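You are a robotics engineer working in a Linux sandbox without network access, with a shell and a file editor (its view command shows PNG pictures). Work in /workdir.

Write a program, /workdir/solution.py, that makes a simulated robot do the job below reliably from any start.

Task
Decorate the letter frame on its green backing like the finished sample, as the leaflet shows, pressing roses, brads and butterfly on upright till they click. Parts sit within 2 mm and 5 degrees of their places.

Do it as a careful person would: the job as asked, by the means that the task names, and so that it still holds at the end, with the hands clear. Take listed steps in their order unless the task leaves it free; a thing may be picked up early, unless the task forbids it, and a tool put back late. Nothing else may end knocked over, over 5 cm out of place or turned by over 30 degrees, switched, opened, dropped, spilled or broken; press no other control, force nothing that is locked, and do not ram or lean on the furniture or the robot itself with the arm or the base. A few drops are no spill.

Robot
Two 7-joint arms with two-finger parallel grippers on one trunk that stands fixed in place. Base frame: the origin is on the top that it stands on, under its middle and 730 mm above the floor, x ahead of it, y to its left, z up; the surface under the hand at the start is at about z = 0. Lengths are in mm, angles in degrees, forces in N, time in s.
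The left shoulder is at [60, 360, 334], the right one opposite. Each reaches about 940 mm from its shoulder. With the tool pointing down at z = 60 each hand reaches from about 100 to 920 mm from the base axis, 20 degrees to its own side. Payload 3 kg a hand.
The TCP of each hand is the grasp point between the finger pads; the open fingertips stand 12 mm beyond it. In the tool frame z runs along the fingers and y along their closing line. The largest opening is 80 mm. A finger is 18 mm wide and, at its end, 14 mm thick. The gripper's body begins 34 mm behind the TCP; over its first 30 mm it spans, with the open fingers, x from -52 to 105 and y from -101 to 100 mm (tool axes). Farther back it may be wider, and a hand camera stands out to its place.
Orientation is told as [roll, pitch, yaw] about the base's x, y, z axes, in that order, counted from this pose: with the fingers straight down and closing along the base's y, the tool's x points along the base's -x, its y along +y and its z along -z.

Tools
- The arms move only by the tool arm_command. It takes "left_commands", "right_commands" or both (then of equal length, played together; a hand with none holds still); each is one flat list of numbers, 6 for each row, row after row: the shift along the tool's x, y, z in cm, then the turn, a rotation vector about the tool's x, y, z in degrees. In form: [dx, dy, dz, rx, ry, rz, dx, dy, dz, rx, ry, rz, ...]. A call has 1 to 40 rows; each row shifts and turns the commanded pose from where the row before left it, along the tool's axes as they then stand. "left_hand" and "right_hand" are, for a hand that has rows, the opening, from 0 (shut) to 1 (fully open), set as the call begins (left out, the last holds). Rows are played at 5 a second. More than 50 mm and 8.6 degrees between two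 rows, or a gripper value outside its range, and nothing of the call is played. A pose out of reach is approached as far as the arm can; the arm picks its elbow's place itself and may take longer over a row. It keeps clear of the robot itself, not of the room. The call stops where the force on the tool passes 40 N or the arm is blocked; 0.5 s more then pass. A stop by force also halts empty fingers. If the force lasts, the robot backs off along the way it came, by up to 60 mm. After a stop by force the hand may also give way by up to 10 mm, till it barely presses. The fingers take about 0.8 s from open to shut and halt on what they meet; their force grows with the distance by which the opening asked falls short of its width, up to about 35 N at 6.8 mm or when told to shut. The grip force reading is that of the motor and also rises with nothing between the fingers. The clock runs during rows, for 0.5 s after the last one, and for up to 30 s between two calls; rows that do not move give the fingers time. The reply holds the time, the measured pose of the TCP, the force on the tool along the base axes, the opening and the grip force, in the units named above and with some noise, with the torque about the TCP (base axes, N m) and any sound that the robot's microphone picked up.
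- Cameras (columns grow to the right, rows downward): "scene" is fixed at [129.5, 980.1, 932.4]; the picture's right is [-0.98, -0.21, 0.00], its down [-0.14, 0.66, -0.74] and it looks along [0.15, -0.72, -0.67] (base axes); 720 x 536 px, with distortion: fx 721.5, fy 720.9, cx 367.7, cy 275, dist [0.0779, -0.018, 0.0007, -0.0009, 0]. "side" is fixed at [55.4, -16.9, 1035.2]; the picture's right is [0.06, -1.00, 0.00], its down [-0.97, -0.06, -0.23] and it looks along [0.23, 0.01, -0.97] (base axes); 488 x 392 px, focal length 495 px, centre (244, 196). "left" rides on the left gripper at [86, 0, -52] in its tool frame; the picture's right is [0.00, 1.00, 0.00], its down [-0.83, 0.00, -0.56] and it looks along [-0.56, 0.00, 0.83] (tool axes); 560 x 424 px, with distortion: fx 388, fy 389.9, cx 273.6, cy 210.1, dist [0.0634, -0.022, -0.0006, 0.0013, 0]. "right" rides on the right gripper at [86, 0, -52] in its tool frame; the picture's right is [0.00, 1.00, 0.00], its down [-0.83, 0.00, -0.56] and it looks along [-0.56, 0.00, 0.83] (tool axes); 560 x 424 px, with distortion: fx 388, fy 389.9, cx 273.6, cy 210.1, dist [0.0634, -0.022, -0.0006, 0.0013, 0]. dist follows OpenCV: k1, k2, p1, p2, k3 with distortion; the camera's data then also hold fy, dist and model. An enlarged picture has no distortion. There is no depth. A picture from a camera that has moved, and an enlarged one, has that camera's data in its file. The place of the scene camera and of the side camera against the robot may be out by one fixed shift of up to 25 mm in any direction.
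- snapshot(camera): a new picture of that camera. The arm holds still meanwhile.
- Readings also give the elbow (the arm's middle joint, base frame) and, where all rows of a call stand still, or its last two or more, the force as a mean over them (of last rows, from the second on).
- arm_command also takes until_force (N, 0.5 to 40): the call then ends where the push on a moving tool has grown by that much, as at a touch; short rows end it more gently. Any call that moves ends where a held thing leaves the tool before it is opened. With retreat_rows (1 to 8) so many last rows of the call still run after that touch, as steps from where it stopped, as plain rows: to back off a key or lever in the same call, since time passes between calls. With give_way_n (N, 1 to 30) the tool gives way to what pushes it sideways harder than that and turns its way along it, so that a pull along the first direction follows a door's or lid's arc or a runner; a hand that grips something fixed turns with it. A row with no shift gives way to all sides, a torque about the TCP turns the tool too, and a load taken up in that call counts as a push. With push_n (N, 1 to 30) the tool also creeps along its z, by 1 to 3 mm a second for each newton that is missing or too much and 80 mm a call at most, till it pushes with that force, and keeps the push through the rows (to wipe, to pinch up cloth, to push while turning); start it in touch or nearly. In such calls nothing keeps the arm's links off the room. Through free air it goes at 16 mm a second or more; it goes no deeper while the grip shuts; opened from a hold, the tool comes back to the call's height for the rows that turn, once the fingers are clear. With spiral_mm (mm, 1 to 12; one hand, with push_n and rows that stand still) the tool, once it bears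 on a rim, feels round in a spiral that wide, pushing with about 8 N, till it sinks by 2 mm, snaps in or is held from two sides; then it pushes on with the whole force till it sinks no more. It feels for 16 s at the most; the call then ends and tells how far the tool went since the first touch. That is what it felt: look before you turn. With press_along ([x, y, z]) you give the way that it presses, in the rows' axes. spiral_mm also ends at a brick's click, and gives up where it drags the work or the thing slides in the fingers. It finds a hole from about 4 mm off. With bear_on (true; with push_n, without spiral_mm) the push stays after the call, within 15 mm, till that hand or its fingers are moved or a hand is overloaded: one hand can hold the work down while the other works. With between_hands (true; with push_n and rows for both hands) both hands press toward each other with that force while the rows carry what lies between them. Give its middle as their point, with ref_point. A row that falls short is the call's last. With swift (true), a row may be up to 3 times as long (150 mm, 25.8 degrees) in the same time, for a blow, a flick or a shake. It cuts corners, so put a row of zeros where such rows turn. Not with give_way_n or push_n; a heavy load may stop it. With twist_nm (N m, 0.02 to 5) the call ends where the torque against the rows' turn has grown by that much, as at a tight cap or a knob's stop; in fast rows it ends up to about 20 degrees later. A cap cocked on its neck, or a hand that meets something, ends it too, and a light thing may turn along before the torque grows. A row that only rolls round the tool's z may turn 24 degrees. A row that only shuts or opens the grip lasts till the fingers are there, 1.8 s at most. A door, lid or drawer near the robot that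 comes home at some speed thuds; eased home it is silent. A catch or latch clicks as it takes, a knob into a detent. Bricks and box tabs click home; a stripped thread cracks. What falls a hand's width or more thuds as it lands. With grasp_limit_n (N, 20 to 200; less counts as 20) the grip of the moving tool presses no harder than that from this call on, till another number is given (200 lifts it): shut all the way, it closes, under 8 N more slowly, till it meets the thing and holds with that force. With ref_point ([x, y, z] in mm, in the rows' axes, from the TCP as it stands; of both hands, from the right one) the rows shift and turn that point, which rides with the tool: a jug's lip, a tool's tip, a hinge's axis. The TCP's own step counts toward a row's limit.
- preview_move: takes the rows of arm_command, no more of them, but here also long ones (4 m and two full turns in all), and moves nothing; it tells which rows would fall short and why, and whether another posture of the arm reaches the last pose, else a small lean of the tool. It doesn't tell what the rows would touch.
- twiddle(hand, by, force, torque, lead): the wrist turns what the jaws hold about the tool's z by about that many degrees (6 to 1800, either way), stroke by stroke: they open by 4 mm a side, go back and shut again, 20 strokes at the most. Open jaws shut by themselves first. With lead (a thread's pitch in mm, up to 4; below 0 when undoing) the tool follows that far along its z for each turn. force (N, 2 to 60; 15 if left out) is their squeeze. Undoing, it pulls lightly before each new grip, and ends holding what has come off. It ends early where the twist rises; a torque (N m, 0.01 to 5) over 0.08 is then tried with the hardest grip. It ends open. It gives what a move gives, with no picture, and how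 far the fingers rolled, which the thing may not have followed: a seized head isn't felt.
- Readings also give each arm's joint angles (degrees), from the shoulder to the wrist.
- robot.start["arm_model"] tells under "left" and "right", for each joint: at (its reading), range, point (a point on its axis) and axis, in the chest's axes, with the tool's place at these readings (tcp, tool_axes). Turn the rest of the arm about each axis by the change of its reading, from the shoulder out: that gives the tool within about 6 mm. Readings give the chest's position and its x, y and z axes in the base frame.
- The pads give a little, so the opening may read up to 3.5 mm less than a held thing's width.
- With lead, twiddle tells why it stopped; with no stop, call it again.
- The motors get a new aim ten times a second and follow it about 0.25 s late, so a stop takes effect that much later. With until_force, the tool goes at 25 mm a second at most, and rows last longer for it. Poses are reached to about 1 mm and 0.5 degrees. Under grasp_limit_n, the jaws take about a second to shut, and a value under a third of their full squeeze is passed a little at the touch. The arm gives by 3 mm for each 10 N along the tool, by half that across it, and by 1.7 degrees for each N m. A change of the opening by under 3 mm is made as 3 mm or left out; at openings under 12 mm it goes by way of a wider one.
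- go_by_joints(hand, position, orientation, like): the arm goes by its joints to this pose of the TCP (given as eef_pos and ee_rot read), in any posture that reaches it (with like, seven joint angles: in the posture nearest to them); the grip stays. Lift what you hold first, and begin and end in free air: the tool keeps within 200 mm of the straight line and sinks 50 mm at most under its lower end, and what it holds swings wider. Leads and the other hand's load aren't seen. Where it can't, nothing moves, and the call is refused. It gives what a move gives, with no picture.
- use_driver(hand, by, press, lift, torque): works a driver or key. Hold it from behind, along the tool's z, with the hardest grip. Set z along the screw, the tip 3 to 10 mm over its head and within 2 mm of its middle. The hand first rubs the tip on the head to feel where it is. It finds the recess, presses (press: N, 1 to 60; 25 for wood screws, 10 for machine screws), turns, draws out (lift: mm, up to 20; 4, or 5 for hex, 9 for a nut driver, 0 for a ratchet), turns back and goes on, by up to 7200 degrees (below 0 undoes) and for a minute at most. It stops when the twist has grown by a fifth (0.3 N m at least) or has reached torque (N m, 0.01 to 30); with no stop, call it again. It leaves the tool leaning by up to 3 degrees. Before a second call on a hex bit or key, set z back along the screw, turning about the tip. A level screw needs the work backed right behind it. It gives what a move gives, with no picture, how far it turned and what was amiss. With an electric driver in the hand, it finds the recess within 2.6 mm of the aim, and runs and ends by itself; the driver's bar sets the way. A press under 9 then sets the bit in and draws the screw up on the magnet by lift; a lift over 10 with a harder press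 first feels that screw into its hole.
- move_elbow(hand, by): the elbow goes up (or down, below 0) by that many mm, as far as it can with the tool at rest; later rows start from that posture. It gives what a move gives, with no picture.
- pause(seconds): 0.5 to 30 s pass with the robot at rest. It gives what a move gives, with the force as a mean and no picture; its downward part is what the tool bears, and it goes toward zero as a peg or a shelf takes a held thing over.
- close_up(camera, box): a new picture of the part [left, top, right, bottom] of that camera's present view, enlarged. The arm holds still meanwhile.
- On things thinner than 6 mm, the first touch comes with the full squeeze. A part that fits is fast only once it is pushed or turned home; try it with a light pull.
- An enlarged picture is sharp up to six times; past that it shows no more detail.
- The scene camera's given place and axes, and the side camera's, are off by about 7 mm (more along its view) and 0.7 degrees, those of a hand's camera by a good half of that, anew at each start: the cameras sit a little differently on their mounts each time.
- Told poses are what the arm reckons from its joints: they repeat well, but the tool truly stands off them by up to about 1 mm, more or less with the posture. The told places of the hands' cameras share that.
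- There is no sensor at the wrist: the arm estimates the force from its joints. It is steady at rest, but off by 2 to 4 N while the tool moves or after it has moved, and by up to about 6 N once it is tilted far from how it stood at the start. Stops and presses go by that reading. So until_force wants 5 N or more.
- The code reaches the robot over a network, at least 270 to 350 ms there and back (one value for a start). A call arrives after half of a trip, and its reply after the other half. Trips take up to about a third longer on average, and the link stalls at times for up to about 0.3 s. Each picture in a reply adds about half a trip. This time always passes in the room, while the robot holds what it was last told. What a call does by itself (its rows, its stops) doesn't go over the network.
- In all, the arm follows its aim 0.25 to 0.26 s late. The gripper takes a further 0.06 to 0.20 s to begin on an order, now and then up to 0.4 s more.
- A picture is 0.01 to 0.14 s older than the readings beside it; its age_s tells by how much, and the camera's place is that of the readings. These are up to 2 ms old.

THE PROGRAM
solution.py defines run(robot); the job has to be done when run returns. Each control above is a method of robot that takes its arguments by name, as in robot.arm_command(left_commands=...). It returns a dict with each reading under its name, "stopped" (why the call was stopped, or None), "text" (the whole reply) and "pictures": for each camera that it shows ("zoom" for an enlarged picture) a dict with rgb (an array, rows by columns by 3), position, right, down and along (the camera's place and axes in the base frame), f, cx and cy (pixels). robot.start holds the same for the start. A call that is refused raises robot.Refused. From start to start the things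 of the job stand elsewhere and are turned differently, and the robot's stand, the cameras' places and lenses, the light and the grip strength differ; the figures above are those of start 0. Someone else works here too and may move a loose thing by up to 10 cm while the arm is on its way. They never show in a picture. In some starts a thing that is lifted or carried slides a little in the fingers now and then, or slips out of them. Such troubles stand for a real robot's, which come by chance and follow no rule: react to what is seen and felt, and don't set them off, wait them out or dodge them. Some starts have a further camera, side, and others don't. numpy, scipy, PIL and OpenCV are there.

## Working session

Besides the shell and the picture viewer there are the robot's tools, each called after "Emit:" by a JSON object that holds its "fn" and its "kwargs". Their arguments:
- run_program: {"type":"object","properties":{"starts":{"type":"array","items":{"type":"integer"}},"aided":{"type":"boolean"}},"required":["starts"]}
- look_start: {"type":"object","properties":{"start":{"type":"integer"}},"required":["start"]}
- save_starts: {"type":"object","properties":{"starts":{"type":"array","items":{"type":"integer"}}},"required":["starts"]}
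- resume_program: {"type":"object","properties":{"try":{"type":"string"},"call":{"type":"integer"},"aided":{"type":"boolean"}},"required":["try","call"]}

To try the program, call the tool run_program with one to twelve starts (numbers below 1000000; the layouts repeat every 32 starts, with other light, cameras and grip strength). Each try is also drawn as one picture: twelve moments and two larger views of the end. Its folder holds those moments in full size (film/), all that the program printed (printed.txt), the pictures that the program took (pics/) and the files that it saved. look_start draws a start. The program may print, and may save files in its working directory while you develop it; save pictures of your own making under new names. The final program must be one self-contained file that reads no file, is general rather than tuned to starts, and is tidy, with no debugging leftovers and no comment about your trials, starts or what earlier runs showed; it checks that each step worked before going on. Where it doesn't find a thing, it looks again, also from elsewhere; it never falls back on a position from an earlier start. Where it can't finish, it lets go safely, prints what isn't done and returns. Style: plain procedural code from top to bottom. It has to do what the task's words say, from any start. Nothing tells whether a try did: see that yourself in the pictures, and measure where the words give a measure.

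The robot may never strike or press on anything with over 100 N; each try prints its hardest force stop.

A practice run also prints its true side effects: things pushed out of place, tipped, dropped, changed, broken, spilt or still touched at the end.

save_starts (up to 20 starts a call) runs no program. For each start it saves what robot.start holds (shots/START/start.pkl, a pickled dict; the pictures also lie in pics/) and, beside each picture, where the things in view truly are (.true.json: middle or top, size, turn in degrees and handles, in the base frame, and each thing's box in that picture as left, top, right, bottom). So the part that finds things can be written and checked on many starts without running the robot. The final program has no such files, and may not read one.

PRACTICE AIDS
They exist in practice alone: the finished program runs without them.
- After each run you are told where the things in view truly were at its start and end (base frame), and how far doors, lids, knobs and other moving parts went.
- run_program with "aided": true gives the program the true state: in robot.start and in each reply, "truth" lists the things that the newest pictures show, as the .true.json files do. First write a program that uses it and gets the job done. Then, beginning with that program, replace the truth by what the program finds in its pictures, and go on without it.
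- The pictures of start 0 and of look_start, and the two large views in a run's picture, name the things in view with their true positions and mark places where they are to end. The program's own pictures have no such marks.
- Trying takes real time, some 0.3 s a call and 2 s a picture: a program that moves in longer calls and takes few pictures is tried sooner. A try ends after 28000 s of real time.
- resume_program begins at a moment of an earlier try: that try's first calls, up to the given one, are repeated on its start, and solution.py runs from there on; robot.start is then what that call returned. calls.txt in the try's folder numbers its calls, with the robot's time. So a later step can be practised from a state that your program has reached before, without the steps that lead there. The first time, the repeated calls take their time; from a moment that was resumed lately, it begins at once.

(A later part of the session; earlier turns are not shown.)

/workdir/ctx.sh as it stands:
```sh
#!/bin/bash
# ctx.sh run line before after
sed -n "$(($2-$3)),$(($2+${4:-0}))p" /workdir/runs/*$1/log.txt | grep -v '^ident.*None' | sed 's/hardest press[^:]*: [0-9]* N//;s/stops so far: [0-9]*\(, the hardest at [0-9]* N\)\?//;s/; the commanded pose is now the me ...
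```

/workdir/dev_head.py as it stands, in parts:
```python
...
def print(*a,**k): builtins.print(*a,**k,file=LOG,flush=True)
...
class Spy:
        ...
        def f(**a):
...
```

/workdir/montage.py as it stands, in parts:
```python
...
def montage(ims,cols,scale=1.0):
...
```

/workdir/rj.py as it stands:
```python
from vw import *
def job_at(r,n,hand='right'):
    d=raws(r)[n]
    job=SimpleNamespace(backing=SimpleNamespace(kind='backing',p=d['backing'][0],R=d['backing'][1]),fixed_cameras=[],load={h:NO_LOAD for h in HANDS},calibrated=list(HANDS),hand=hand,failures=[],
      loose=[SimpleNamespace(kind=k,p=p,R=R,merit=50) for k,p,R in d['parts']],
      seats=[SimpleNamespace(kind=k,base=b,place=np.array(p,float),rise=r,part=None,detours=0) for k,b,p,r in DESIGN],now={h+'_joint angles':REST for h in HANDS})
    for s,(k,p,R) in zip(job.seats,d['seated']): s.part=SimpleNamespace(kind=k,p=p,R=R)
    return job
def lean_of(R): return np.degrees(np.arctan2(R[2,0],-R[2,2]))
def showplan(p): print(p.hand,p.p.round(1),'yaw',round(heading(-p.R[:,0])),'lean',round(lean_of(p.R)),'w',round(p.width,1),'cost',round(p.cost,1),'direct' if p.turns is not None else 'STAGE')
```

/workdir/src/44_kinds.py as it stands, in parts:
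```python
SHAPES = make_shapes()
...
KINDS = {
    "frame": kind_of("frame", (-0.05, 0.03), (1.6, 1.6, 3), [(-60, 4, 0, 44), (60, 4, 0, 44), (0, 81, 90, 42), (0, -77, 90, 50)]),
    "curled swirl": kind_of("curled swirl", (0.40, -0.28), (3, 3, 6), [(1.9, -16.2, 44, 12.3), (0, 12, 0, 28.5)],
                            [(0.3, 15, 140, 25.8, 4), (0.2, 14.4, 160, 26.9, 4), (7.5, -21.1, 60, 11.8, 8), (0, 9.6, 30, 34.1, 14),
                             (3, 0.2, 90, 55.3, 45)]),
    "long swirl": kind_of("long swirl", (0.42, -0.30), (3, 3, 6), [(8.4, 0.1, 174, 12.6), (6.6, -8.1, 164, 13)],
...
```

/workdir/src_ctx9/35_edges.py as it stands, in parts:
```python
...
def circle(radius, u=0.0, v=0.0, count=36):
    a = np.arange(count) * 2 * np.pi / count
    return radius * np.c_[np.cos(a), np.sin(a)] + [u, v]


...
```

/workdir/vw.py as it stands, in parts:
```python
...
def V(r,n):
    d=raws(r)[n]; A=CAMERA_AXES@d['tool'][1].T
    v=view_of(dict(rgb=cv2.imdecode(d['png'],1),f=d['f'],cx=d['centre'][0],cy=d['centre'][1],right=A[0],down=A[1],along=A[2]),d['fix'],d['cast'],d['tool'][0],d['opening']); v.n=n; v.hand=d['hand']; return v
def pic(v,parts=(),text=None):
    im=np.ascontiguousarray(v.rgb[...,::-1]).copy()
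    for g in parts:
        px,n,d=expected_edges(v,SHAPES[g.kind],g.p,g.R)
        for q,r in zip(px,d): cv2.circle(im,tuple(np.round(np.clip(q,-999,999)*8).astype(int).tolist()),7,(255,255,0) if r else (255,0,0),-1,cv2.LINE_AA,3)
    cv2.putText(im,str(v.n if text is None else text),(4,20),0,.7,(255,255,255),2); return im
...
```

```bash
cd /workdir && cat > t12.py <<'E'
from rj import *
ims=[]
for r,ns in (('032_start129',[55,56,57,58]),('032_start143',[57,58,59,61])):
    for n in ns:
        v=V(r,n); im=pic(v); im=np.uint8(np.clip(255*(im/max(np.percentile(im,99),1))**.8,0,255)); ims.append(im)
cv2.imwrite('v/a.png',montage(ims,4,.72))
E
python3 t12.py; cat src/42_shapes.py; python3 - <<'E'
import sys; sys.path.insert(0,'/workdir')
from vw import *
s=SHAPES['curled swirl']; print(s.cloud.min(0),s.cloud.max(0),s.middle,s.radius)
im=np.full((700,600,3),255,np.uint8)
def px(p): return (int(300+p[0]*10),int(350-p[1]*10))
for g in range(-30,31,10):
    cv2.line(im,px((g,-35)),px((g,35)),(220,220,220)); cv2.line(im,px((-30,g)),px((30,g)),(220,220,220))
for q in s.cloud: cv2.circle(im,px(q),2,(int(q[2]*25),0,255-int(q[2]*25)),-1)
for (u,v,a,w,d) in KINDS['curled swirl'].grips:
    e=np.array([np.cos(np.radians(a)),np.sin(np.radians(a))])*w/2; cv2.line(im,px((u,v)-e),px((u,v)+e),(0,150,0),1)
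cv2.imwrite('/workdir/v/b.png',im)
E
```

```text
HOLE = ring(circle(2.55), 0, 0.8)


def spline(points, count):
    """Points on a smooth curve through the given ones."""
    run = np.r_[0, np.cumsum(norm(np.diff(np.array(points)[:, :2], axis=0), axis=1))]
    return CubicSpline(run, points, bc_type="natural")(np.linspace(0, run[-1], count))


def stroke(path):
    """The outline of a pen stroke with round ends, along rows of u, v and half its width."""
    path = spline(path, 36)
    index = np.r_[0:36, [35] * 5, 35:-1:-1, [0] * 5]
    angle = np.radians(heading(np.gradient(path[:, :2], axis=0).T)[index] + np.r_[[-90] * 36, -60:90:30, [90] * 36, 120:270:30])
    return path[index, :2] + path[index, 2:] * np.c_[np.cos(angle), np.sin(angle)]


def at_heights(outline, *heights):
    return [np.c_[outline, np.full(len(outline), float(z))] for z in heights]


def mirrored(half, factor=(-1, 1)):
    return np.r_[half, np.array(half)[::-1] * factor]


def turned_solid(profile, u=0.0, v=0.0):
    """Points on a round body with these pairs of radius and height."""
    return np.concatenate([at_heights(circle(radius, u, v, 28), z)[0] for radius, z in profile])


def shape_of(lumps=(), sheets=(), top=(), under=()):
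    """A part's form: convex lumps and flat sheets, with the lines that show from above and from below."""
    pieces = list(lumps) + list(sheets)
    ends = np.cumsum([len(piece) for piece in pieces])
    cloud = np.concatenate(pieces)
    return SimpleNamespace(
        cloud=cloud, pieces=[(slice(end - len(piece), end), i < len(lumps)) for i, (piece, end) in enumerate(zip(pieces, ends))],
        top=np.concatenate([np.zeros((0, 6)), *top]), under=np.concatenate([np.zeros((0, 6)), *under]),
        middle=np.array([0, 0, cloud[:, 2].max() / 2]), radius=norm(cloud[:, :2], axis=1).max())


def foot_lines(radius):
    return [ring(circle(radius), 0), HOLE]


def rose_shape(petals, stem):
    rims = [spline(np.reshape(petal, (-1, 3)), 12) for petal in petals]
    root = turned_solid([(stem - 2, 7.5)])[::4]
    heart = turned_solid([(stem - 2, 7.5), (4, np.max(rims, (0, 1))[2])])
    lumps = [np.r_[rim, root] for rim in rims] + [heart, turned_solid([(stem, 0), (stem, 7.5)])]
    return shape_of(lumps, top=[with_tangents(rim)[1:-1] for rim in rims], under=foot_lines(stem))


def brad_shape(strokes):
    body = turned_solid([(8.9, 0), (8.9, 5), (8.9, 9.6), (8.2, 10.3), (6, 10.9)])
    lines = [ring(stroke(np.c_[path, [0.74] * len(path)]), 11.2, 0.7) for path in strokes]
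    return shape_of([body], top=lines, under=foot_lines(8.9))


def swirl_shape(path, sockets):
    outline = stroke(path)
    return shape_of([turned_solid([(4.8, 0), (4.8, 6)], *socket) for socket in sockets],
                    at_heights(outline, 5.7, 8, 10), [ring(outline, 10)])


def make_shapes():
    """The forms of all kinds of parts; each has its origin on its underside, the backing on its top."""
    border = np.r_[rectangle(163.7, 203.7)[[0, 1, 2, 3, 0]], rectangle(76, 112, 0, 4)[[0, 1, 2, 3, 0]]]
    holes = [ring(circle(3.3, *peg), 7.5) for peg in FRAME_HOLES]
    letter, eye = mirrored(LETTER_HALF), mirrored(LETTER_EYE)[1:]
    wings = [spline(np.reshape(wing, (-1, 2)), 32) * (side, 1) for wing in WINGS for side in (1, -1)]
    body = np.concatenate(at_heights(stroke([(0, -8.8, 3.4), (0, 8.8, 3.4)])[::3], 8, 12.7))
    leaves = [mirrored(LEAF, (1, -1, 1)) @ turn(2, 72 * i).T for i in range(5)]
    dome = [(7, 0), (7, 4)] + [(7 * np.cos(a), 8.2 + 7.2 * np.sin(a)) for a in np.linspace(0, 1.5, 8)]
    bow = np.radians(np.linspace(-3, 314, 12))
    return {
        "backing": shape_of([], at_heights(rectangle(179.7, 219.7), 0), [BACKING_LINES]),
        "frame": shape_of([], at_heights(border, 0, 8), [ring(border[:4], 7.5, 3), ring(border[5:9], 7.5, 2)] + holes),
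        "curled swirl": swirl_shape(CURLED_PATH, [(-9, 8), (6, -20)]),
        "long swirl": swirl_shape(LONG_PATH, [(7.5, 15), (-2, -24)]),
        "letter": shape_of([turned_solid([(5, 0), (5, 6)], *foot) for foot in [(0, 36), (-19, -33), (19, -38)]],
                           at_heights(np.r_[letter, letter[:1], eye, eye[:1]], 6.2, 10, 13.5),
                           [ring(letter, 13.5, 2), ring(eye, 13.5, 2)]),
        "butterfly": shape_of([np.concatenate(at_heights(wing, 5, 11.2)) for wing in wings] + [body, turned_solid([(8.2, 0), (8.2, 6)])],
                              top=[ring(0.94 * wing + 0.06 * wing.mean(0), 11.3) for wing in wings], under=foot_lines(8.2)),
        "collar": shape_of(leaves + [turned_solid([(8, 0), (8.9, 8)])], top=[ring(circle(8.9), 8), ring(circle(2.55), 8, 0.8)]),
        "pearl": shape_of([turned_solid(dome)], under=foot_lines(7)),
        "brass brad": brad_shape([[(-2.9, 4.5), (-2.9, -4.6)], circle(2.8, 0, -1.75, 12)[np.r_[7:12, 0:6]]]),
        "steel brad": brad_shape([[(-3.1, 0), (3.1, 0)], np.c_[3.1 * np.cos(bow), 3.6 * np.sin(bow)]]),
        "teal rose": rose_shape(TEAL_PETALS, 7.3),
        "pink rose": rose_shape(PINK_PETALS, 7.3),
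        "cream rose": rose_shape(CREAM_PETALS, 7.3)}
[-14.4  -27.95   0.  ] [19.45 27.87 10.  ] [0. 0. 5.] 32.89482665371438
```

View /workdir/v/a.png

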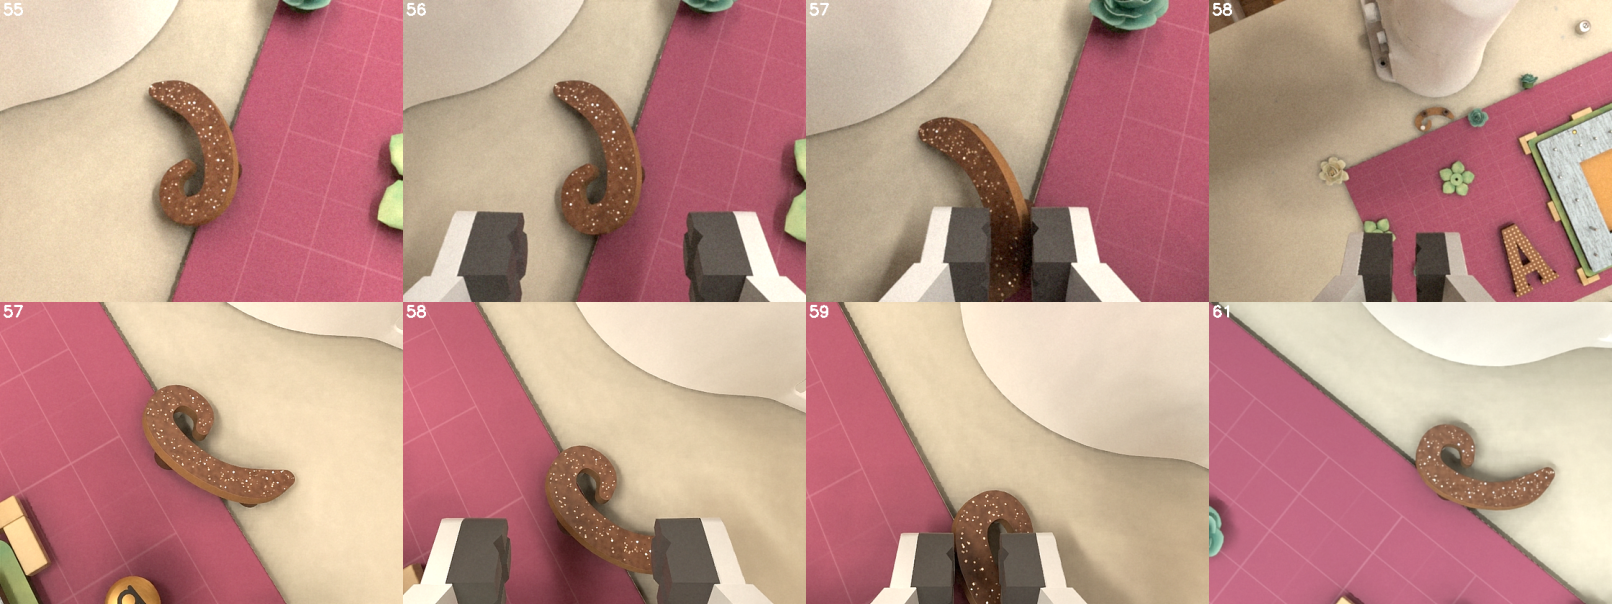

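View /workdir/v/b.png

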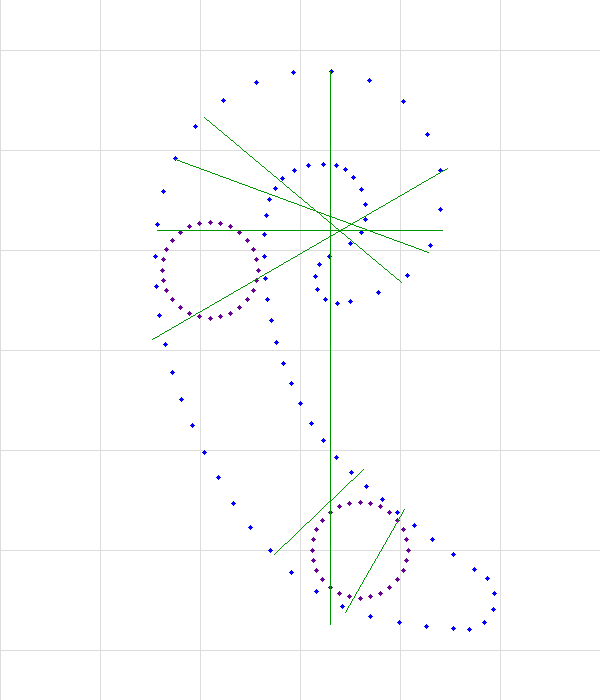

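```bash
cd /workdir && ./ctx.sh 032_start151 566 46 0; grep LOOSE runs/032_start151/log.txt | tail -1 | cut -c1-900
```

```text
 [457] t784.5 arm l [328.7,-8.9,146.3] [0,-0.7,-68.8] F[-1.3,0.3,-0.6] o58.0/0.0 
SEAT collar [-60,-26,8] t 784.5 real 1593 cpu 121 call 457 OK [0,0,0] yaw 1.6 tilt 0.0 [0,0,1.6] s0.83 
plan pearl left [283.9,-173.3,22.2] yaw -74 lean -3 w 14 cost 2.1 direct
 [458] t787.0 go_ l [288,-184.8,153.1] [-0.2,-3.2,-73.9] F[-1.2,0.9,1.3] o58.0/0.0 [42,22,25,121,-15,37,3] 
 [459] t788.1 arm l [288.2,-184.5,153.2] [-0.2,-3.3,-73.8] F[-1.2,0.8,1.3] o58.0/0.0 
ident 151 1 [283,-170,6] pearl [283.4,-170.1,6] yaw -2.3 tilt 0.6 m33 s0.97 o0.07
plan pearl left [283.5,-170.3,22] yaw -75 lean 1 w 14 cost -5.5 direct
 [461] t790.4 arm l [284.1,-170.6,67.4] [0,0.7,-75] F[-1.7,-0.6,1] o22.6/0.0 
measure [151, 152] pearl [283.3,-170.2,5.7] yaw -1.2 tilt 1.1 s0.89 moved [-0.13,-0.09,-0.29] [0.5,0.1,-5]
settle pearl [283.3,-170.2,6] yaw -7.6 tilt 0.0
plan pearl left [283.3,-170.2,22] yaw -86 lean 0 w 14 cost -8.5 direct
 [463] t794.3 arm l [283.5,-170.1,22.2] [-0.2,-0.2,-86.3] F[-0.4,-0.8,1.4] o22.6/0.1 
 [464] t796.9 arm l [283.5,-170,22.4] [-0.2,-0.2,-86.3] F[-0.4,-0.9,1.6] o12.7/31.2 
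hold 153 pearl shift [0.01,0.07,0.47] turn [0,-0.1,-0] s0.57 at [-0.1,0.1,16.5] axis [-0.002,-0.003,-1]
 [466] t799.9 arm l [285.5,-185,145.5] [-0.2,-0.2,-86.3] F[-1.3,-1.7,-0.5] o12.7/31.5 
 [467] t802.5 go_ l [366.5,-158.4,156.1] [0,0,-37.6] F[-1.7,-0.6,0.8] o12.7/31.2 [39,24,21,116,-12,43,30] 
 [468] t804.4 go_ l [443.6,-120.5,169.1] [-0.1,-0.1,11.2] F[-1.5,-0.3,0.8] o12.7/31.4 [36,24,16,113,-9,45,69] 
 [469] t805.5 arm l [443.4,-120.6,169.1] [-0.1,-0.2,11.6] F[-1.5,-0.3,0.9] o12.7/30.7 
base [154] frame [351.17,-54.41,14.02] -89.69 moved [0.09,-0.13,-0.01] s0.82
 [471] t807.6 arm l [429.4,-124.1,83.6] [0,-0.2,11.6] F[-1.9,1.3,2] o12.7/30.6 
base [154, 155] frame [351.1,-54.28,14.02] -89.8 moved [-0.08,0.14,-0] s0.81
hold 156 pearl shift [-0.02,-0.03,0.01] turn [-0.1,-0.1,-0.1] s0.97 at [-0.1,0.1,16.5] axis [-0.001,-0.004,-1]
goal [429.2,-124.1,38.9]
 [474] t812.1 arm l [429.5,-124.6,39.7] [-0.1,-0.2,11.6] F[-2.6,2.3,6.6] o12.7/31.1 
 [475] t813.8 arm l [429.5,-125,39.6] [-0.1,-0.2,11.6] F[-5,4.9,13.2] o12.7/31.5 
 [476] t815.4 arm l [429.9,-125.1,39.2] [-0.2,-0.2,11.5] F[-6.5,5.7,18.8] o12.7/31.2 
 [477] t817.0 arm l [429.7,-125.2,37.9] [-0.3,-0.3,11.6] F[-5.7,5.9,21.3] o12.7/31.0 
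 [478] t818.4 arm l [429.7,-125,38.2] [-0.2,-0.3,11.6] F[-1.4,0.8,6.3] o12.7/30.7 
 [479] t820.4 arm l [429.8,-125,38.3] [-0.2,-0.3,11.6] F[-1.4,0.9,1.9] o18.6/0.1 
 [480] t822.7 arm l [429.7,-124.9,87.6] [-0.2,-0.3,11.6] F[-1.5,-0.1,0.7] o18.6/0.1 
 [482] t824.6 arm l [444.3,-122.2,145.8] [-0.2,-0.3,11.6] F[-2.6,-1.6,0.5] o18.6/0.1 
measure [157, 158] pearl [429.7,-125.2,22.3] yaw 91.1 tilt 3.1 s0.79 moved [-0.17,-0.26,1.03] [-0.6,3.3,0.7]
inspect pearl [429.8,-125.2,22.6] yaw 92.9 tilt 1.2 s0.79 [1.3,0.7,0.3] 
 [484] t826.8 arm l [430,-125.8,74.7] [-0.1,-0.2,11.6] F[-0.9,0.9,1.6] o0.0/23.9 
 [485] t829.8 arm l [430.8,-126.1,50.7] [-0.1,-0.2,11.6] F[-1.8,0.2,2] o0.0/24.4 TOUCH
 [486] t831.4 arm l [430.6,-125.9,50.5] [-0.2,-0.2,11.6] F[-2.3,-0.8,7.1] o0.0/24.2 
 [487] t833.0 arm l [430.8,-126.4,50.2] [-0.3,-0.3,11.6] F[-1.8,0.2,13.2] o0.0/24.2 
 [488] t834.6 arm l [431.2,-126.9,49.9] [-0.4,-0.3,11.6] F[-2.9,1.7,16.6] o0.0/23.8 
 [489] t836.3 arm l [431.2,-127.3,49.4] [-0.4,-0.4,11.6] F[-3.9,2.4,23.2] o0.0/24.4 
 [490] t837.9 arm l [431.2,-127.5,49.4] [-0.5,-0.4,11.6] F[-5.1,4,27.7] o0.0/24.0 
 [491] t839.5 arm l [430.6,-126.1,50.4] [-0.2,-0.3,11.6] F[-1.7,0,7.4] o0.0/24.0 
 [492] t841.7 arm l [430,-124.9,100.1] [-0.1,-0.2,11.6] F[-0.9,-0.8,-1.2] o0.0/24.7 
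 [493] t843.5 arm l [429.9,-125,100] [-0.1,-0.2,11.6] F[-0.9,-0.8,-1.2] o49.6/0.1 
 [495] t845.5 arm l [444.4,-121.9,146] [-0.1,-0.2,11.6] F[-1.3,-0.1,1.9] o49.6/0.1 
measure [159, 160] pearl [429.9,-125.2,21.1] yaw 92.8 tilt 5.5 s0.78 moved [0.13,-0.08,-1.45] [-1.1,4.2,-0.2]
inspect pearl [429.9,-125.2,21.6] yaw 91.7 tilt 2.1 s0.77 [1.4,0.6,0.5] 
SEAT pearl [70,78,8] t 845.5 real 1816 cpu 122 call 496 OK [0,0,0] yaw 0.4 tilt 0.0 [0,0,0.4] s0.77 gave no click
--
LOOSE 17 [('frame', '[362.0,282.0,7.0]', 1, 672), ('butterfly', '[193.0,288.0,6.0]', 3, 99), ('steel brad', '[198.0,98.0,6.0]', 1, 37), ('brass brad', '[157.0,22.0,-0.0]', 0, 49), ('pearl', '[338.0,72.0,21.0]', 164, 18), ('curled swirl', '[435.0,-297.0,6.0]', 1, 126), ('teal rose', '[248.0,-325.0,6.0]', 1, 91), ('teal rose', '[189.0,-392.0,6.0]', 2, 92), ('pink rose', '[268.0,-414.0,1.0]', 2, 92), ('pearl', '[283.0,-170.0,6.0]', 3, 30), ('pearl', '[310.0,-215.0,6.0]', 17, 26), ('collar', '[356.0,-332.0,10.0]', 1, 170), ('collar', '[232.0,-267.0,6.0]', 2, 166), ('long swirl', '[467.0,-414.0,6.0]', 8, 128), ('teal rose', '[192.0,-153.0,6.0]', 4, 35), ('letter', '[436.0,-213.0,7.0]', 1, 265), ('cream rose', '[162.0,-250.0,4.0]', 37, 66)]
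```

```bash
cd /workdir && W=150 ./ctx.sh 032_start130 346 42 22
```

```text
 [277] t481.3 go_ l [406.4,-166.5,166.1] [0.2,0.4,1.2] F[-0.7,-0.9,0.2] o46.2/0.7 [43,26,15,109,-9,46,63] 
 [278] t482.3 arm l [406.3,-166.6,166] [0.3,0.4,1] F[-0.8,-1.1,0.5] o46.2/0.4 
base [102] frame [350.95,-105.29,14] -89.46 moved [0.94,-1.6,-0.06] s0.74
 [280] t484.4 arm l [392.1,-167.4,81.8] [-0.1,0.6,1.5] F[-1.1,-1.6,2] o46.2/0.2 
base [102, 103] frame [350.82,-104.96,13.97] -89.68 moved [-0.13,0.32,-0.02] s0.71
hold 104 collar shift [-0,0.03,0.09] turn [0,0.1,0] s0.81 at [0.4,2.6,14.5] axis [0.007,0.002,-1]
goal [391.7,-167.3,36.7]
 [283] t488.6 arm l [392,-167.3,46.6] [-0.1,0.6,1.5] F[-0.6,-4,-1.2] o46.2/0.5 
hold 105 collar shift [-0.03,-0.01,-0.01] turn [-0.3,1.1,0] s0.71 at [0.4,2.6,14.5] axis [-0.012,-0.003,-1]
 [285] t491.1 arm l [392.2,-167.3,36.9] [-0.1,0.6,1.5] F[-1.5,-3,1.1] o46.2/0.7 
 [286] t492.8 arm l [392.3,-167.4,36] [0.4,0.5,1.5] F[-1.2,-2.3,0.8] o53.9/0.0 
 [287] t495.0 arm l [392.3,-168,86.2] [0.4,0.5,1.5] F[-1.3,-1.6,0.2] o53.9/0.1 
 [289] t497.1 arm l [407.2,-167.8,145.6] [0.4,0.5,1.5] F[-2.6,-0.1,1.2] o53.9/0.1 
measure [106, 107] collar [393.1,-164.4,19.5] yaw -162.1 tilt 2.2 s0.66 moved [1.57,0.33,-2.62] [-0.8,-3.3,-0.4]
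inspect collar [393,-164.4,19.7] yaw -162.1 tilt 2.0 s0.65 [1.7,3,0.4] 
SEAT collar [60,40,8] t 497.1 real 1089 cpu 103 call 290 OK [0,0,0] yaw -0.4 tilt 0.0 [0,0,0.4] s0.65 
plan collar left [159,-83.2,19.6] yaw -91 lean 0 w 48.9 cost 1.5 direct
 [291] t500.8 go_ l [143.5,-98.2,149] [6.5,0.5,-91.6] F[-0.2,-1,1.5] o53.9/0.1 [56,5,24,144,-17,31,3] 
 [292] t501.8 arm l [143.7,-98.4,149] [6.5,0.5,-91.5] F[0,-1,1.6] o53.9/0.0 
 [293] t504.1 arm l [143.7,-98.4,148.9] [6.5,0.5,-91.4] F[-0.1,-1.1,1.5] o80.1/0.0 
ident 108 1 [163,-83,0] collar [161.5,-84.7,0.6] yaw 33.6 tilt 7.6 m135 s0.82 o0.04
plan collar left [159,-81.9,16.9] yaw -163 lean 7 w 48.9 cost 13.5 direct
 [295] t506.4 go_ l [167.4,-76.4,134.4] [4.4,7.3,-111.1] F[-1,-0.9,1.7] o80.1/0.0 [44,7,33,144,-20,35,-17] 
 [296] t508.5 go_ l [134.9,-81.4,145.1] [3.4,6.8,-163.1] F[-1.2,-1.5,0.4] o80.1/0.1 [26,4,54,148,-23,28,-63] 
 [297] t509.5 arm l [134.9,-81.4,145.1] [3.4,6.8,-162.9] F[-1.1,-1.3,0.4] o80.1/0.0 
 [298] t511.3 arm l [134.9,-81.4,145.1] [3.4,6.8,-162.9] F[-1,-1.4,0.3] o80.1/0.0 
ident 109 1 [161,-85,0] collar [161.1,-84.6,0.8] yaw 33.5 tilt 5.3 m132 s0.82 o0.03
plan collar left [159.2,-81.9,17.4] yaw -163 lean 5 w 48.9 cost -6.6 direct
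 [300] t513.7 arm l [156.7,-80.7,62.8] [2.6,5.3,-163] F[-2.2,-3.1,1.4] o57.7/0.0 
measure [109, 110] collar [161,-84.7,-0.2] yaw 33.5 tilt 5.5 s0.77 moved [-0.23,-0.13,-1.34] [0.4,0.1,0]
plan collar left [159,-82.2,17.6] yaw -163 lean 5 w 48.9 cost 18.2 direct
 [302] t517.6 arm l [158.5,-81.9,17.5] [2,5.4,-163] F[-1.6,-3,0.8] o57.7/0.0 
 [303] t520.0 arm l [158.5,-81.9,17.6] [2,5.4,-163] F[-1.4,-3,0.8] o47.6/0.8 
 [304] t521.0 arm l [158.5,-81.9,17.6] [2,5.4,-163] F[-1.4,-2.9,0.8] o47.6/0.9 
hold 111 collar shift [0.01,0.31,-0.17] turn [0.1,0.3,-0] s0.73 at [-0.1,2.7,17.5] axis [-0.001,0,-1]
 [306] t524.0 arm l [138.4,-84.1,143.7] [2,5.3,-163] F[-1.1,-1.6,1.2] o47.6/0.0 
 [307] t526.3 go_ l [327.1,-60.2,169.7] [0.1,0.1,-70.3] F[-0.8,-1.3,-0.9] o47.6/0.1 [32,7,26,137,-5,36,-9] 
 [308] t527.3 arm l [327,-60.4,169.9] [0,0.1,-70.2] F[-0.7,-1.5,-0.4] o47.6/0.0 
base [112] frame [351.03,-104.81,13.99] -89.62 moved [0.21,0.15,0.01] s0.81
 [310] t529.4 arm l [322.2,-46.2,84.8] [0.1,0.1,-70.2] F[-2.3,-1.6,0.8] o47.6/0.1 
base [112, 113] frame [351.11,-104.71,13.98] -89.65 moved [0.08,0.1,-0.01] s0.82
hold 114 collar shift [2.97,0.96,-4.08] turn [0,15.1,0.6] s0.38 at [4,3.6,13.3] axis [-0.262,-0.001,-0.965]
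Setback: the collar has slid in the fingers
 [313] t532.3 arm l [327.3,-60.4,145.3] [0,0.1,-70.2] F[-1.9,-0.1,0.7] o47.6/0.0 
 [314] t533.3 arm l [327.4,-60.3,145.3] [0.1,0.1,-70.2] F[-2,0,0.7] o47.6/0.0 
hold 115 collar shift [-0.01,0,0] turn [0,-0.1,0.1] s0.23 at [3.9,3.6,13.3] axis [-0.261,-0.001,-0.965]
 [316] t537.2 go_ l [354.7,-1.4,147.3] [-6.9,-2.2,-124.9] F[-1.6,-2.3,0.1] o47.6/0.2 [25,8,24,140,1,40,-76] 
 [317] t539.8 go_ l [367.5,48.9,154.5] [0.2,-15,179.9] F[-2.2,-0.6,0.4] o47.6/0.1 [22,4,20,141,12,46,-147] 
 [318] t540.8 arm l [367.5,48.8,154.4] [0.2,-15,179.9] F[-2.2,-0.7,0.3] o47.6/0.1 
 [319] t542.4 arm l [365,49.3,65.7] [0,-15.2,179.9] F[-1,-1.1,-0.3] o47.6/0.1 
 [320] t545.6 arm l [364.6,49,21.3] [0,-15.1,179.9] F[-0.2,-2,0.3] o47.6/0.1 
 [321] t547.2 arm l [364.6,49,21.4] [0,-15.1,179.9] F[-0.1,-2,0.4] o53.5/0.0 
 [322] t549.5 arm l [371.1,49,71.8] [0.1,-15.1,179.9] F[-0.8,-0.9,1.6] o53.5/0.0 
 [323] t551.1 arm l [366.5,49.4,148.7] [0.1,-15.1,179.9] F[-0.6,-2.4,1.6] o53.5/0.0 
plan collar left [363.4,43.4,21.2] yaw -37 lean 0 w 48.9 cost 1.2 direct
 [324] t553.7 go_ l [370.8,47.2,147.2] [-7.8,-5.7,-131.7] F[-0.4,-0.7,1.4] o53.5/0.0 [26,4,17,143,7,40,-94] 
 [325] t555.9 go_ l [373.9,42.1,148.4] [-4.5,1.3,-84.4] F[-0.1,-0.3,0.1] o53.5/0.0 [29,4,16,145,3,36,-42] 
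 [326] t558.1 go_ l [375.7,34.2,151.9] [0,-0.2,-36.8] F[-1.1,-0.2,1.3] o53.5/0.0 [47,3,-1,146,0,31,9] 
 [327] t559.1 arm l [375.7,34.3,151.7] [0,-0.1,-36.9] F[-1.3,-0.2,1.2] o53.5/0.1 
 [328] t561.4 arm l [375.7,34.2,151.7] [0,-0.1,-36.9] F[-1.2,-0.2,1.2] o79.4/0.1 
Setback: the collar is not where it was seen
 [330] t566.7 go_ l [472.2,185.4,391.7] [-0.3,-0.3,-18.7] F[-1.3,-2.5,-1.3] o79.4/0.1 [24,-20,-1,131,0,69,4] 
 [331] t568.8 go_ l [340.7,359.4,608.8] [-0.2,0.1,-0.3] F[-0.4,-1,0.1] o79.4/0.1 [0,-42,-0,115,0,107,-0] 
--
```

```bash
cd /workdir && cat > sv.py <<'E'
from rj import *
import sys
# sv.py cols scale run:n,n,n run:n,n
cols,scale=int(sys.argv[1]),float(sys.argv[2]); ims=[]
for a in sys.argv[3:]:
    r,ns=a.split(':')
    for n in ns.split(','):
        im=pic(V(r,int(n))); ims.append(np.uint8(np.clip(255*(im/max(np.percentile(im,99),1))**.8,0,255)))
cv2.imwrite('v/a.png',montage(ims,cols,scale))
E
python3 sv.py 4 .68 032_start130:110,111,114,105 032_start151:156,157,159,160; grep -n "^LEAF" -A2 src/40_tables.py; grep -nE "^(plan|hold|measure|ident).*collar" runs/032_start130/log.txt | sed -n '14,60p' | cut -c1-170 | grep -v "^.*ident" | head -36
```

```text
14:LEAF = [(8.3, 3.1, 5.5), (10, 6.7, 6.5), (15.1, 9.3, 8.2), (19.8, 8.2, 8.2), (24, 4.5, 6.7), (26.8, 0.3, 5.6)]
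15-
16-# Five points on the rim of each petal.
325:plan collar left [159.0,-81.9,16.9] yaw -163 lean 7 w 48.9 cost 13.5 direct
331:plan collar left [159.2,-81.9,17.4] yaw -163 lean 5 w 48.9 cost -6.6 direct
333:measure [109, 110] collar [161.0,-84.7,-0.2] yaw 33.5 tilt 5.5 s0.77 moved [-0.23,-0.13,-1.34] [0.4,0.1,0.0]
334:plan collar left [159.0,-82.2,17.6] yaw -163 lean 5 w 48.9 cost 18.2 direct
338:hold 111 collar shift [0.01,0.31,-0.17] turn [0.1,0.3,-0.0] s0.73 at [-0.1,2.7,17.5] axis [-0.001,0.0,-1.0]
345:hold 114 collar shift [2.97,0.96,-4.08] turn [0.0,15.1,0.6] s0.38 at [4.0,3.6,13.3] axis [-0.262,-0.001,-0.965]
349:hold 115 collar shift [-0.01,0.0,0.0] turn [0.0,-0.1,0.1] s0.23 at [3.9,3.6,13.3] axis [-0.261,-0.001,-0.965]
358:plan collar left [363.4,43.4,21.2] yaw -37 lean 0 w 48.9 cost 1.2 direct
393:plan collar left [158.6,-80.7,19.6] yaw -91 lean 0 w 48.9 cost 2.6 direct
401:plan collar left [159.1,-82.1,16.9] yaw -163 lean 7 w 48.9 cost 13.7 direct
407:plan collar left [158.8,-82.0,17.6] yaw -163 lean 5 w 48.9 cost -5.1 direct
409:measure [140, 141] collar [160.3,-84.9,-1.0] yaw 33.6 tilt 4.9 s0.72 moved [-0.54,-0.4,-2.3] [-0.5,0.8,-0.0]
410:plan collar left [158.5,-82.3,17.6] yaw -163 lean 4 w 48.9 cost 35.2 direct
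414:hold 142 collar shift [-0.01,0.37,-0.54] turn [-0.1,0.6,0.0] s0.68 at [-0.3,2.7,17.8] axis [-0.008,-0.004,-1.0]
421:hold 145 collar shift [-0.04,0.1,-3.51] turn [0.1,-0.2,0.1] s0.33 at [-0.4,2.8,14.3] axis [-0.004,-0.003,-1.0]
425:hold 146 collar shift [-0.0,-0.01,0.0] turn [0.1,-0.0,0.1] s0.20 at [-0.4,2.8,14.3] axis [-0.004,-0.002,-1.0]
434:plan collar left [364.0,57.4,20.5] yaw -30 lean 0 w 48.9 cost 1.1 direct
453:plan collar left [159.9,-82.6,19.6] yaw -91 lean 0 w 48.9 cost 1.5 direct
458:plan collar left [158.9,-82.2,16.8] yaw -163 lean 7 w 48.9 cost 10.7 direct
464:plan collar left [158.8,-82.2,17.5] yaw -163 lean 5 w 48.9 cost -6.9 direct
466:measure [160, 161] collar [160.4,-85.1,-0.5] yaw 33.8 tilt 5.2 s0.75 moved [-0.4,-0.31,-1.77] [-0.1,0.4,0.1]
467:plan collar left [158.5,-82.5,17.6] yaw -163 lean 5 w 48.9 cost 24.1 direct
472:hold 162 collar shift [-0.01,0.41,-0.14] turn [-0.0,0.3,0.0] s0.71 at [-0.1,2.7,17.8] axis [-0.005,0.001,-1.0]
479:hold 165 collar shift [3.4,-0.34,-0.0] turn [3.0,11.7,5.9] s0.39 at [4.2,2.2,17.7] axis [-0.21,0.042,-0.977]
483:hold 166 collar shift [-0.01,-0.0,0.0] turn [0.0,-0.1,-0.0] s0.30 at [4.2,2.2,17.7] axis [-0.209,0.042,-0.977]
493:plan collar left [364.4,42.4,20.6] yaw 0 lean -1 w 48.9 cost 1.2 direct
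520:plan collar left [159.8,-83.1,19.7] yaw -91 lean 0 w 48.9 cost 1.6 direct
525:plan collar left [159.0,-82.4,16.8] yaw -163 lean 7 w 48.9 cost 10.9 direct
531:plan collar left [158.9,-82.5,17.6] yaw -163 lean 5 w 48.9 cost -4.9 direct
533:measure [186, 187] collar [160.5,-85.2,-0.4] yaw 33.5 tilt 5.4 s0.76 moved [-0.36,-0.22,-1.7] [-0.2,0.3,0.0]
534:plan collar left [158.6,-82.7,17.6] yaw -163 lean 5 w 48.9 cost 23.2 direct
539:hold 188 collar shift [-0.0,0.36,-0.04] turn [0.1,0.2,0.0] s0.72 at [-0.4,2.7,17.9] axis [-0.003,0.001,-1.0]
546:hold 191 collar shift [3.14,-0.32,-4.1] turn [1.4,14.5,0.7] s0.38 at [3.8,2.3,13.7] axis [-0.254,0.023,-0.967]
550:hold 192 collar shift [-0.0,-0.01,0.0] turn [0.1,-0.0,0.0] s0.27 at [3.8,2.3,13.7] axis [-0.254,0.025,-0.967]
```

View /workdir/v/a.png

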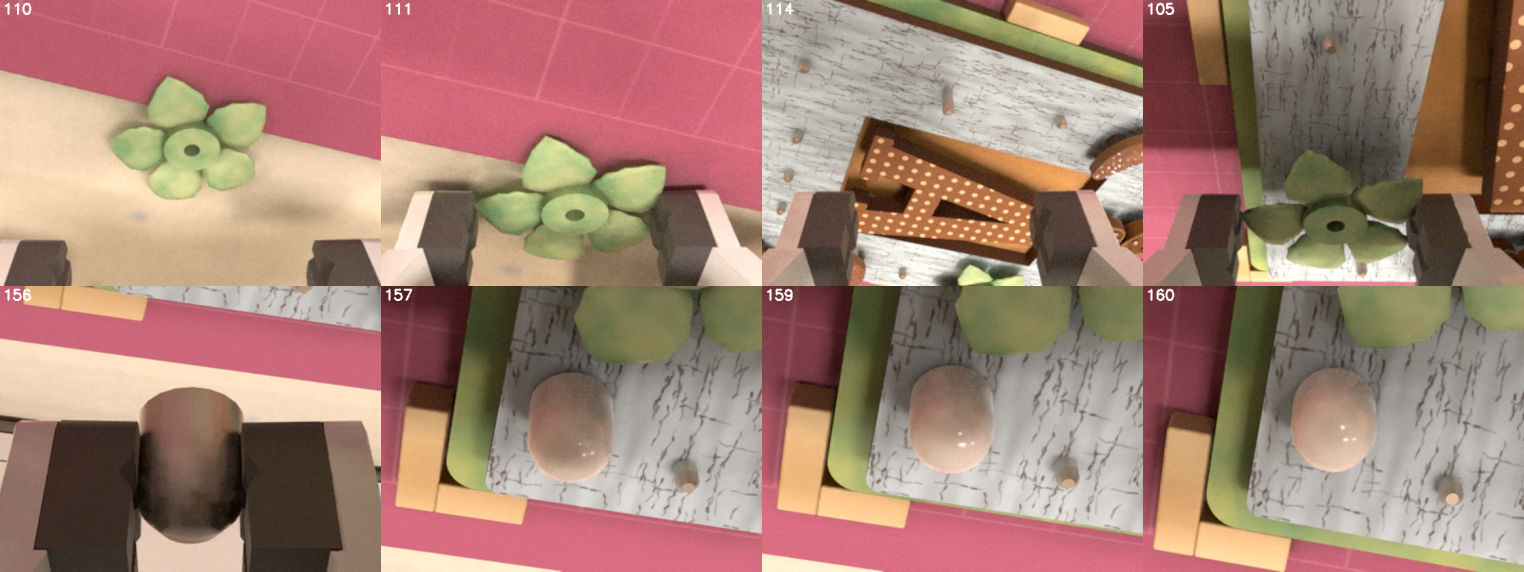

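```bash
cd /workdir && cat > clicks.py <<'E'
import sys,re,glob
for d in sorted(sum([glob.glob(f'runs/{p}_start*') for p in sys.argv[1:]],[])):
    out=[];last=[];
    for l in open(d+'/log.txt'):
        m=re.search(r'F\[(.*?),(.*?),(.*?)\]',l)
        if m:
            F=[float(x) for x in m.groups()]
            if re.search('heard.*(snap|click)',l): ck=(last[-1][2],F[2],(F[0]**2+F[1]**2)**.5)
            last.append(F)
        if l.startswith('SEAT'):
            k=re.match(r'SEAT (.*?) \[',l).group(1)
            if k.split()[-1] in('rose','brad','pearl','butterfly'):
                out.append(k[:2]+(f'{ck[0]:.0f}/{ck[1]:.0f}' if ck else f'NO{max([f[2] for f in last] or [0]):.0f}'))
            last=[[0,0,0]];ck=None
    print(d[5:],' '.join(out))
E
sed -i 's/out=\[\];last=\[\];/out=[];last=[[0,0,0]];ck=None/' clicks.py; python3 clicks.py 030 032; grep -m3 -o "heard.*" runs/032_start151/log.txt
```

```text
030_start101 bu14/20 pe11/14 pe12/18 br8/14 st17/24 st17/23 te-1/-1 te6/12 te5/13 pi8/14 cr5/13
030_start49 bu16/23 pe24/25 pe13/18 br10/16 st-0/-1
030_start70 bu16/23 pe16/20 pe9/14 br8/16 st10/18 st8/12 te-2/0 te5/9 te6/13 pi-2/2 cr0/1
030_start71 bu14/21 pe12/17 pe13/18 br15/19 st17/21
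030_start77 bu17/23 pe17/21 pe9/15 br17/24 st18/26 st11/19 te7/14 te8/14 te8/14 pi6/11 cr8/14
030_start82 bu14/19 pe16/21 pe16/21 br11/18 st8/16 st9/15 te9/15 te1/2 te10/17 pi4/9 cr0/0
030_start88 bu15/21 pe7/12 pe14/20 br9/16 st16/22 st16/22 te1/1 te3/9 te1/5 pi8/14 cr9/15
030_start96 bu21/24 pe15/22 pe15/21 br15/22 st16/24 st10/16 te4/10 te2/2 te9/16 pi7/12 cr1/5
032_start129 
032_start130 bu19/26
032_start131 bu16/22 pe16/22 pe16/21 br9/15 st8/15 st16/21 te-0/6 te6/12 te5/13 pi7/13 cr5/12
032_start139 bu16/23 pe5/10 pe11/16 br15/21 st16/23 st14/20 te7/12 te10/16 te4/10 piNO3 cr-0/4
032_start143 
032_start149 bu15/20 pe23/26 pe13/17 br15/20 st9/14 st18/24 te1/7 te7/13 te8/13 pi1/7 cr0/1
032_start151 bu17/23 peNO28 peNO28 br17/21 st18/23 st10/16 te2/1 te7/14 te1/1 pi9/15 cr10/16
032_start156 bu15/20 pe19/23 pe12/17 brNO7 st9/15 st17/22 te7/14 te7/12 te10/18 pi0/-1
032_start159 bu18/24 peNO2 pe20/24 br9/15 st8/14 st24/25 te2/4 te6/10 te6/13 pi10/14 cr1/0
032_start49 bu17/23 pe22/26 pe18/20 br10/17 st9/25 st10/17 te7/13 te10/15 te9/14 pi1/0 cr4/11
032_start71 bu14/19 pe13/17 pe14/20 br15/20 st16/23 st10/14 te2/7 te7/14 te5/11 pi5/11 cr0/3
032_start88 bu14/19 pe13/18 pe18/21 br16/23 st17/24 st9/15 te-0/-1 te5/10 te0/1 pi2/1 cr9/17
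heard: thud stopped (left hand): the held thing left the tool; the commanded pose is now the measured one STOP
heard: thud stopped (right hand): the held thing left the tool; the commanded pose is now the measured one STOP
heard: snap 
```

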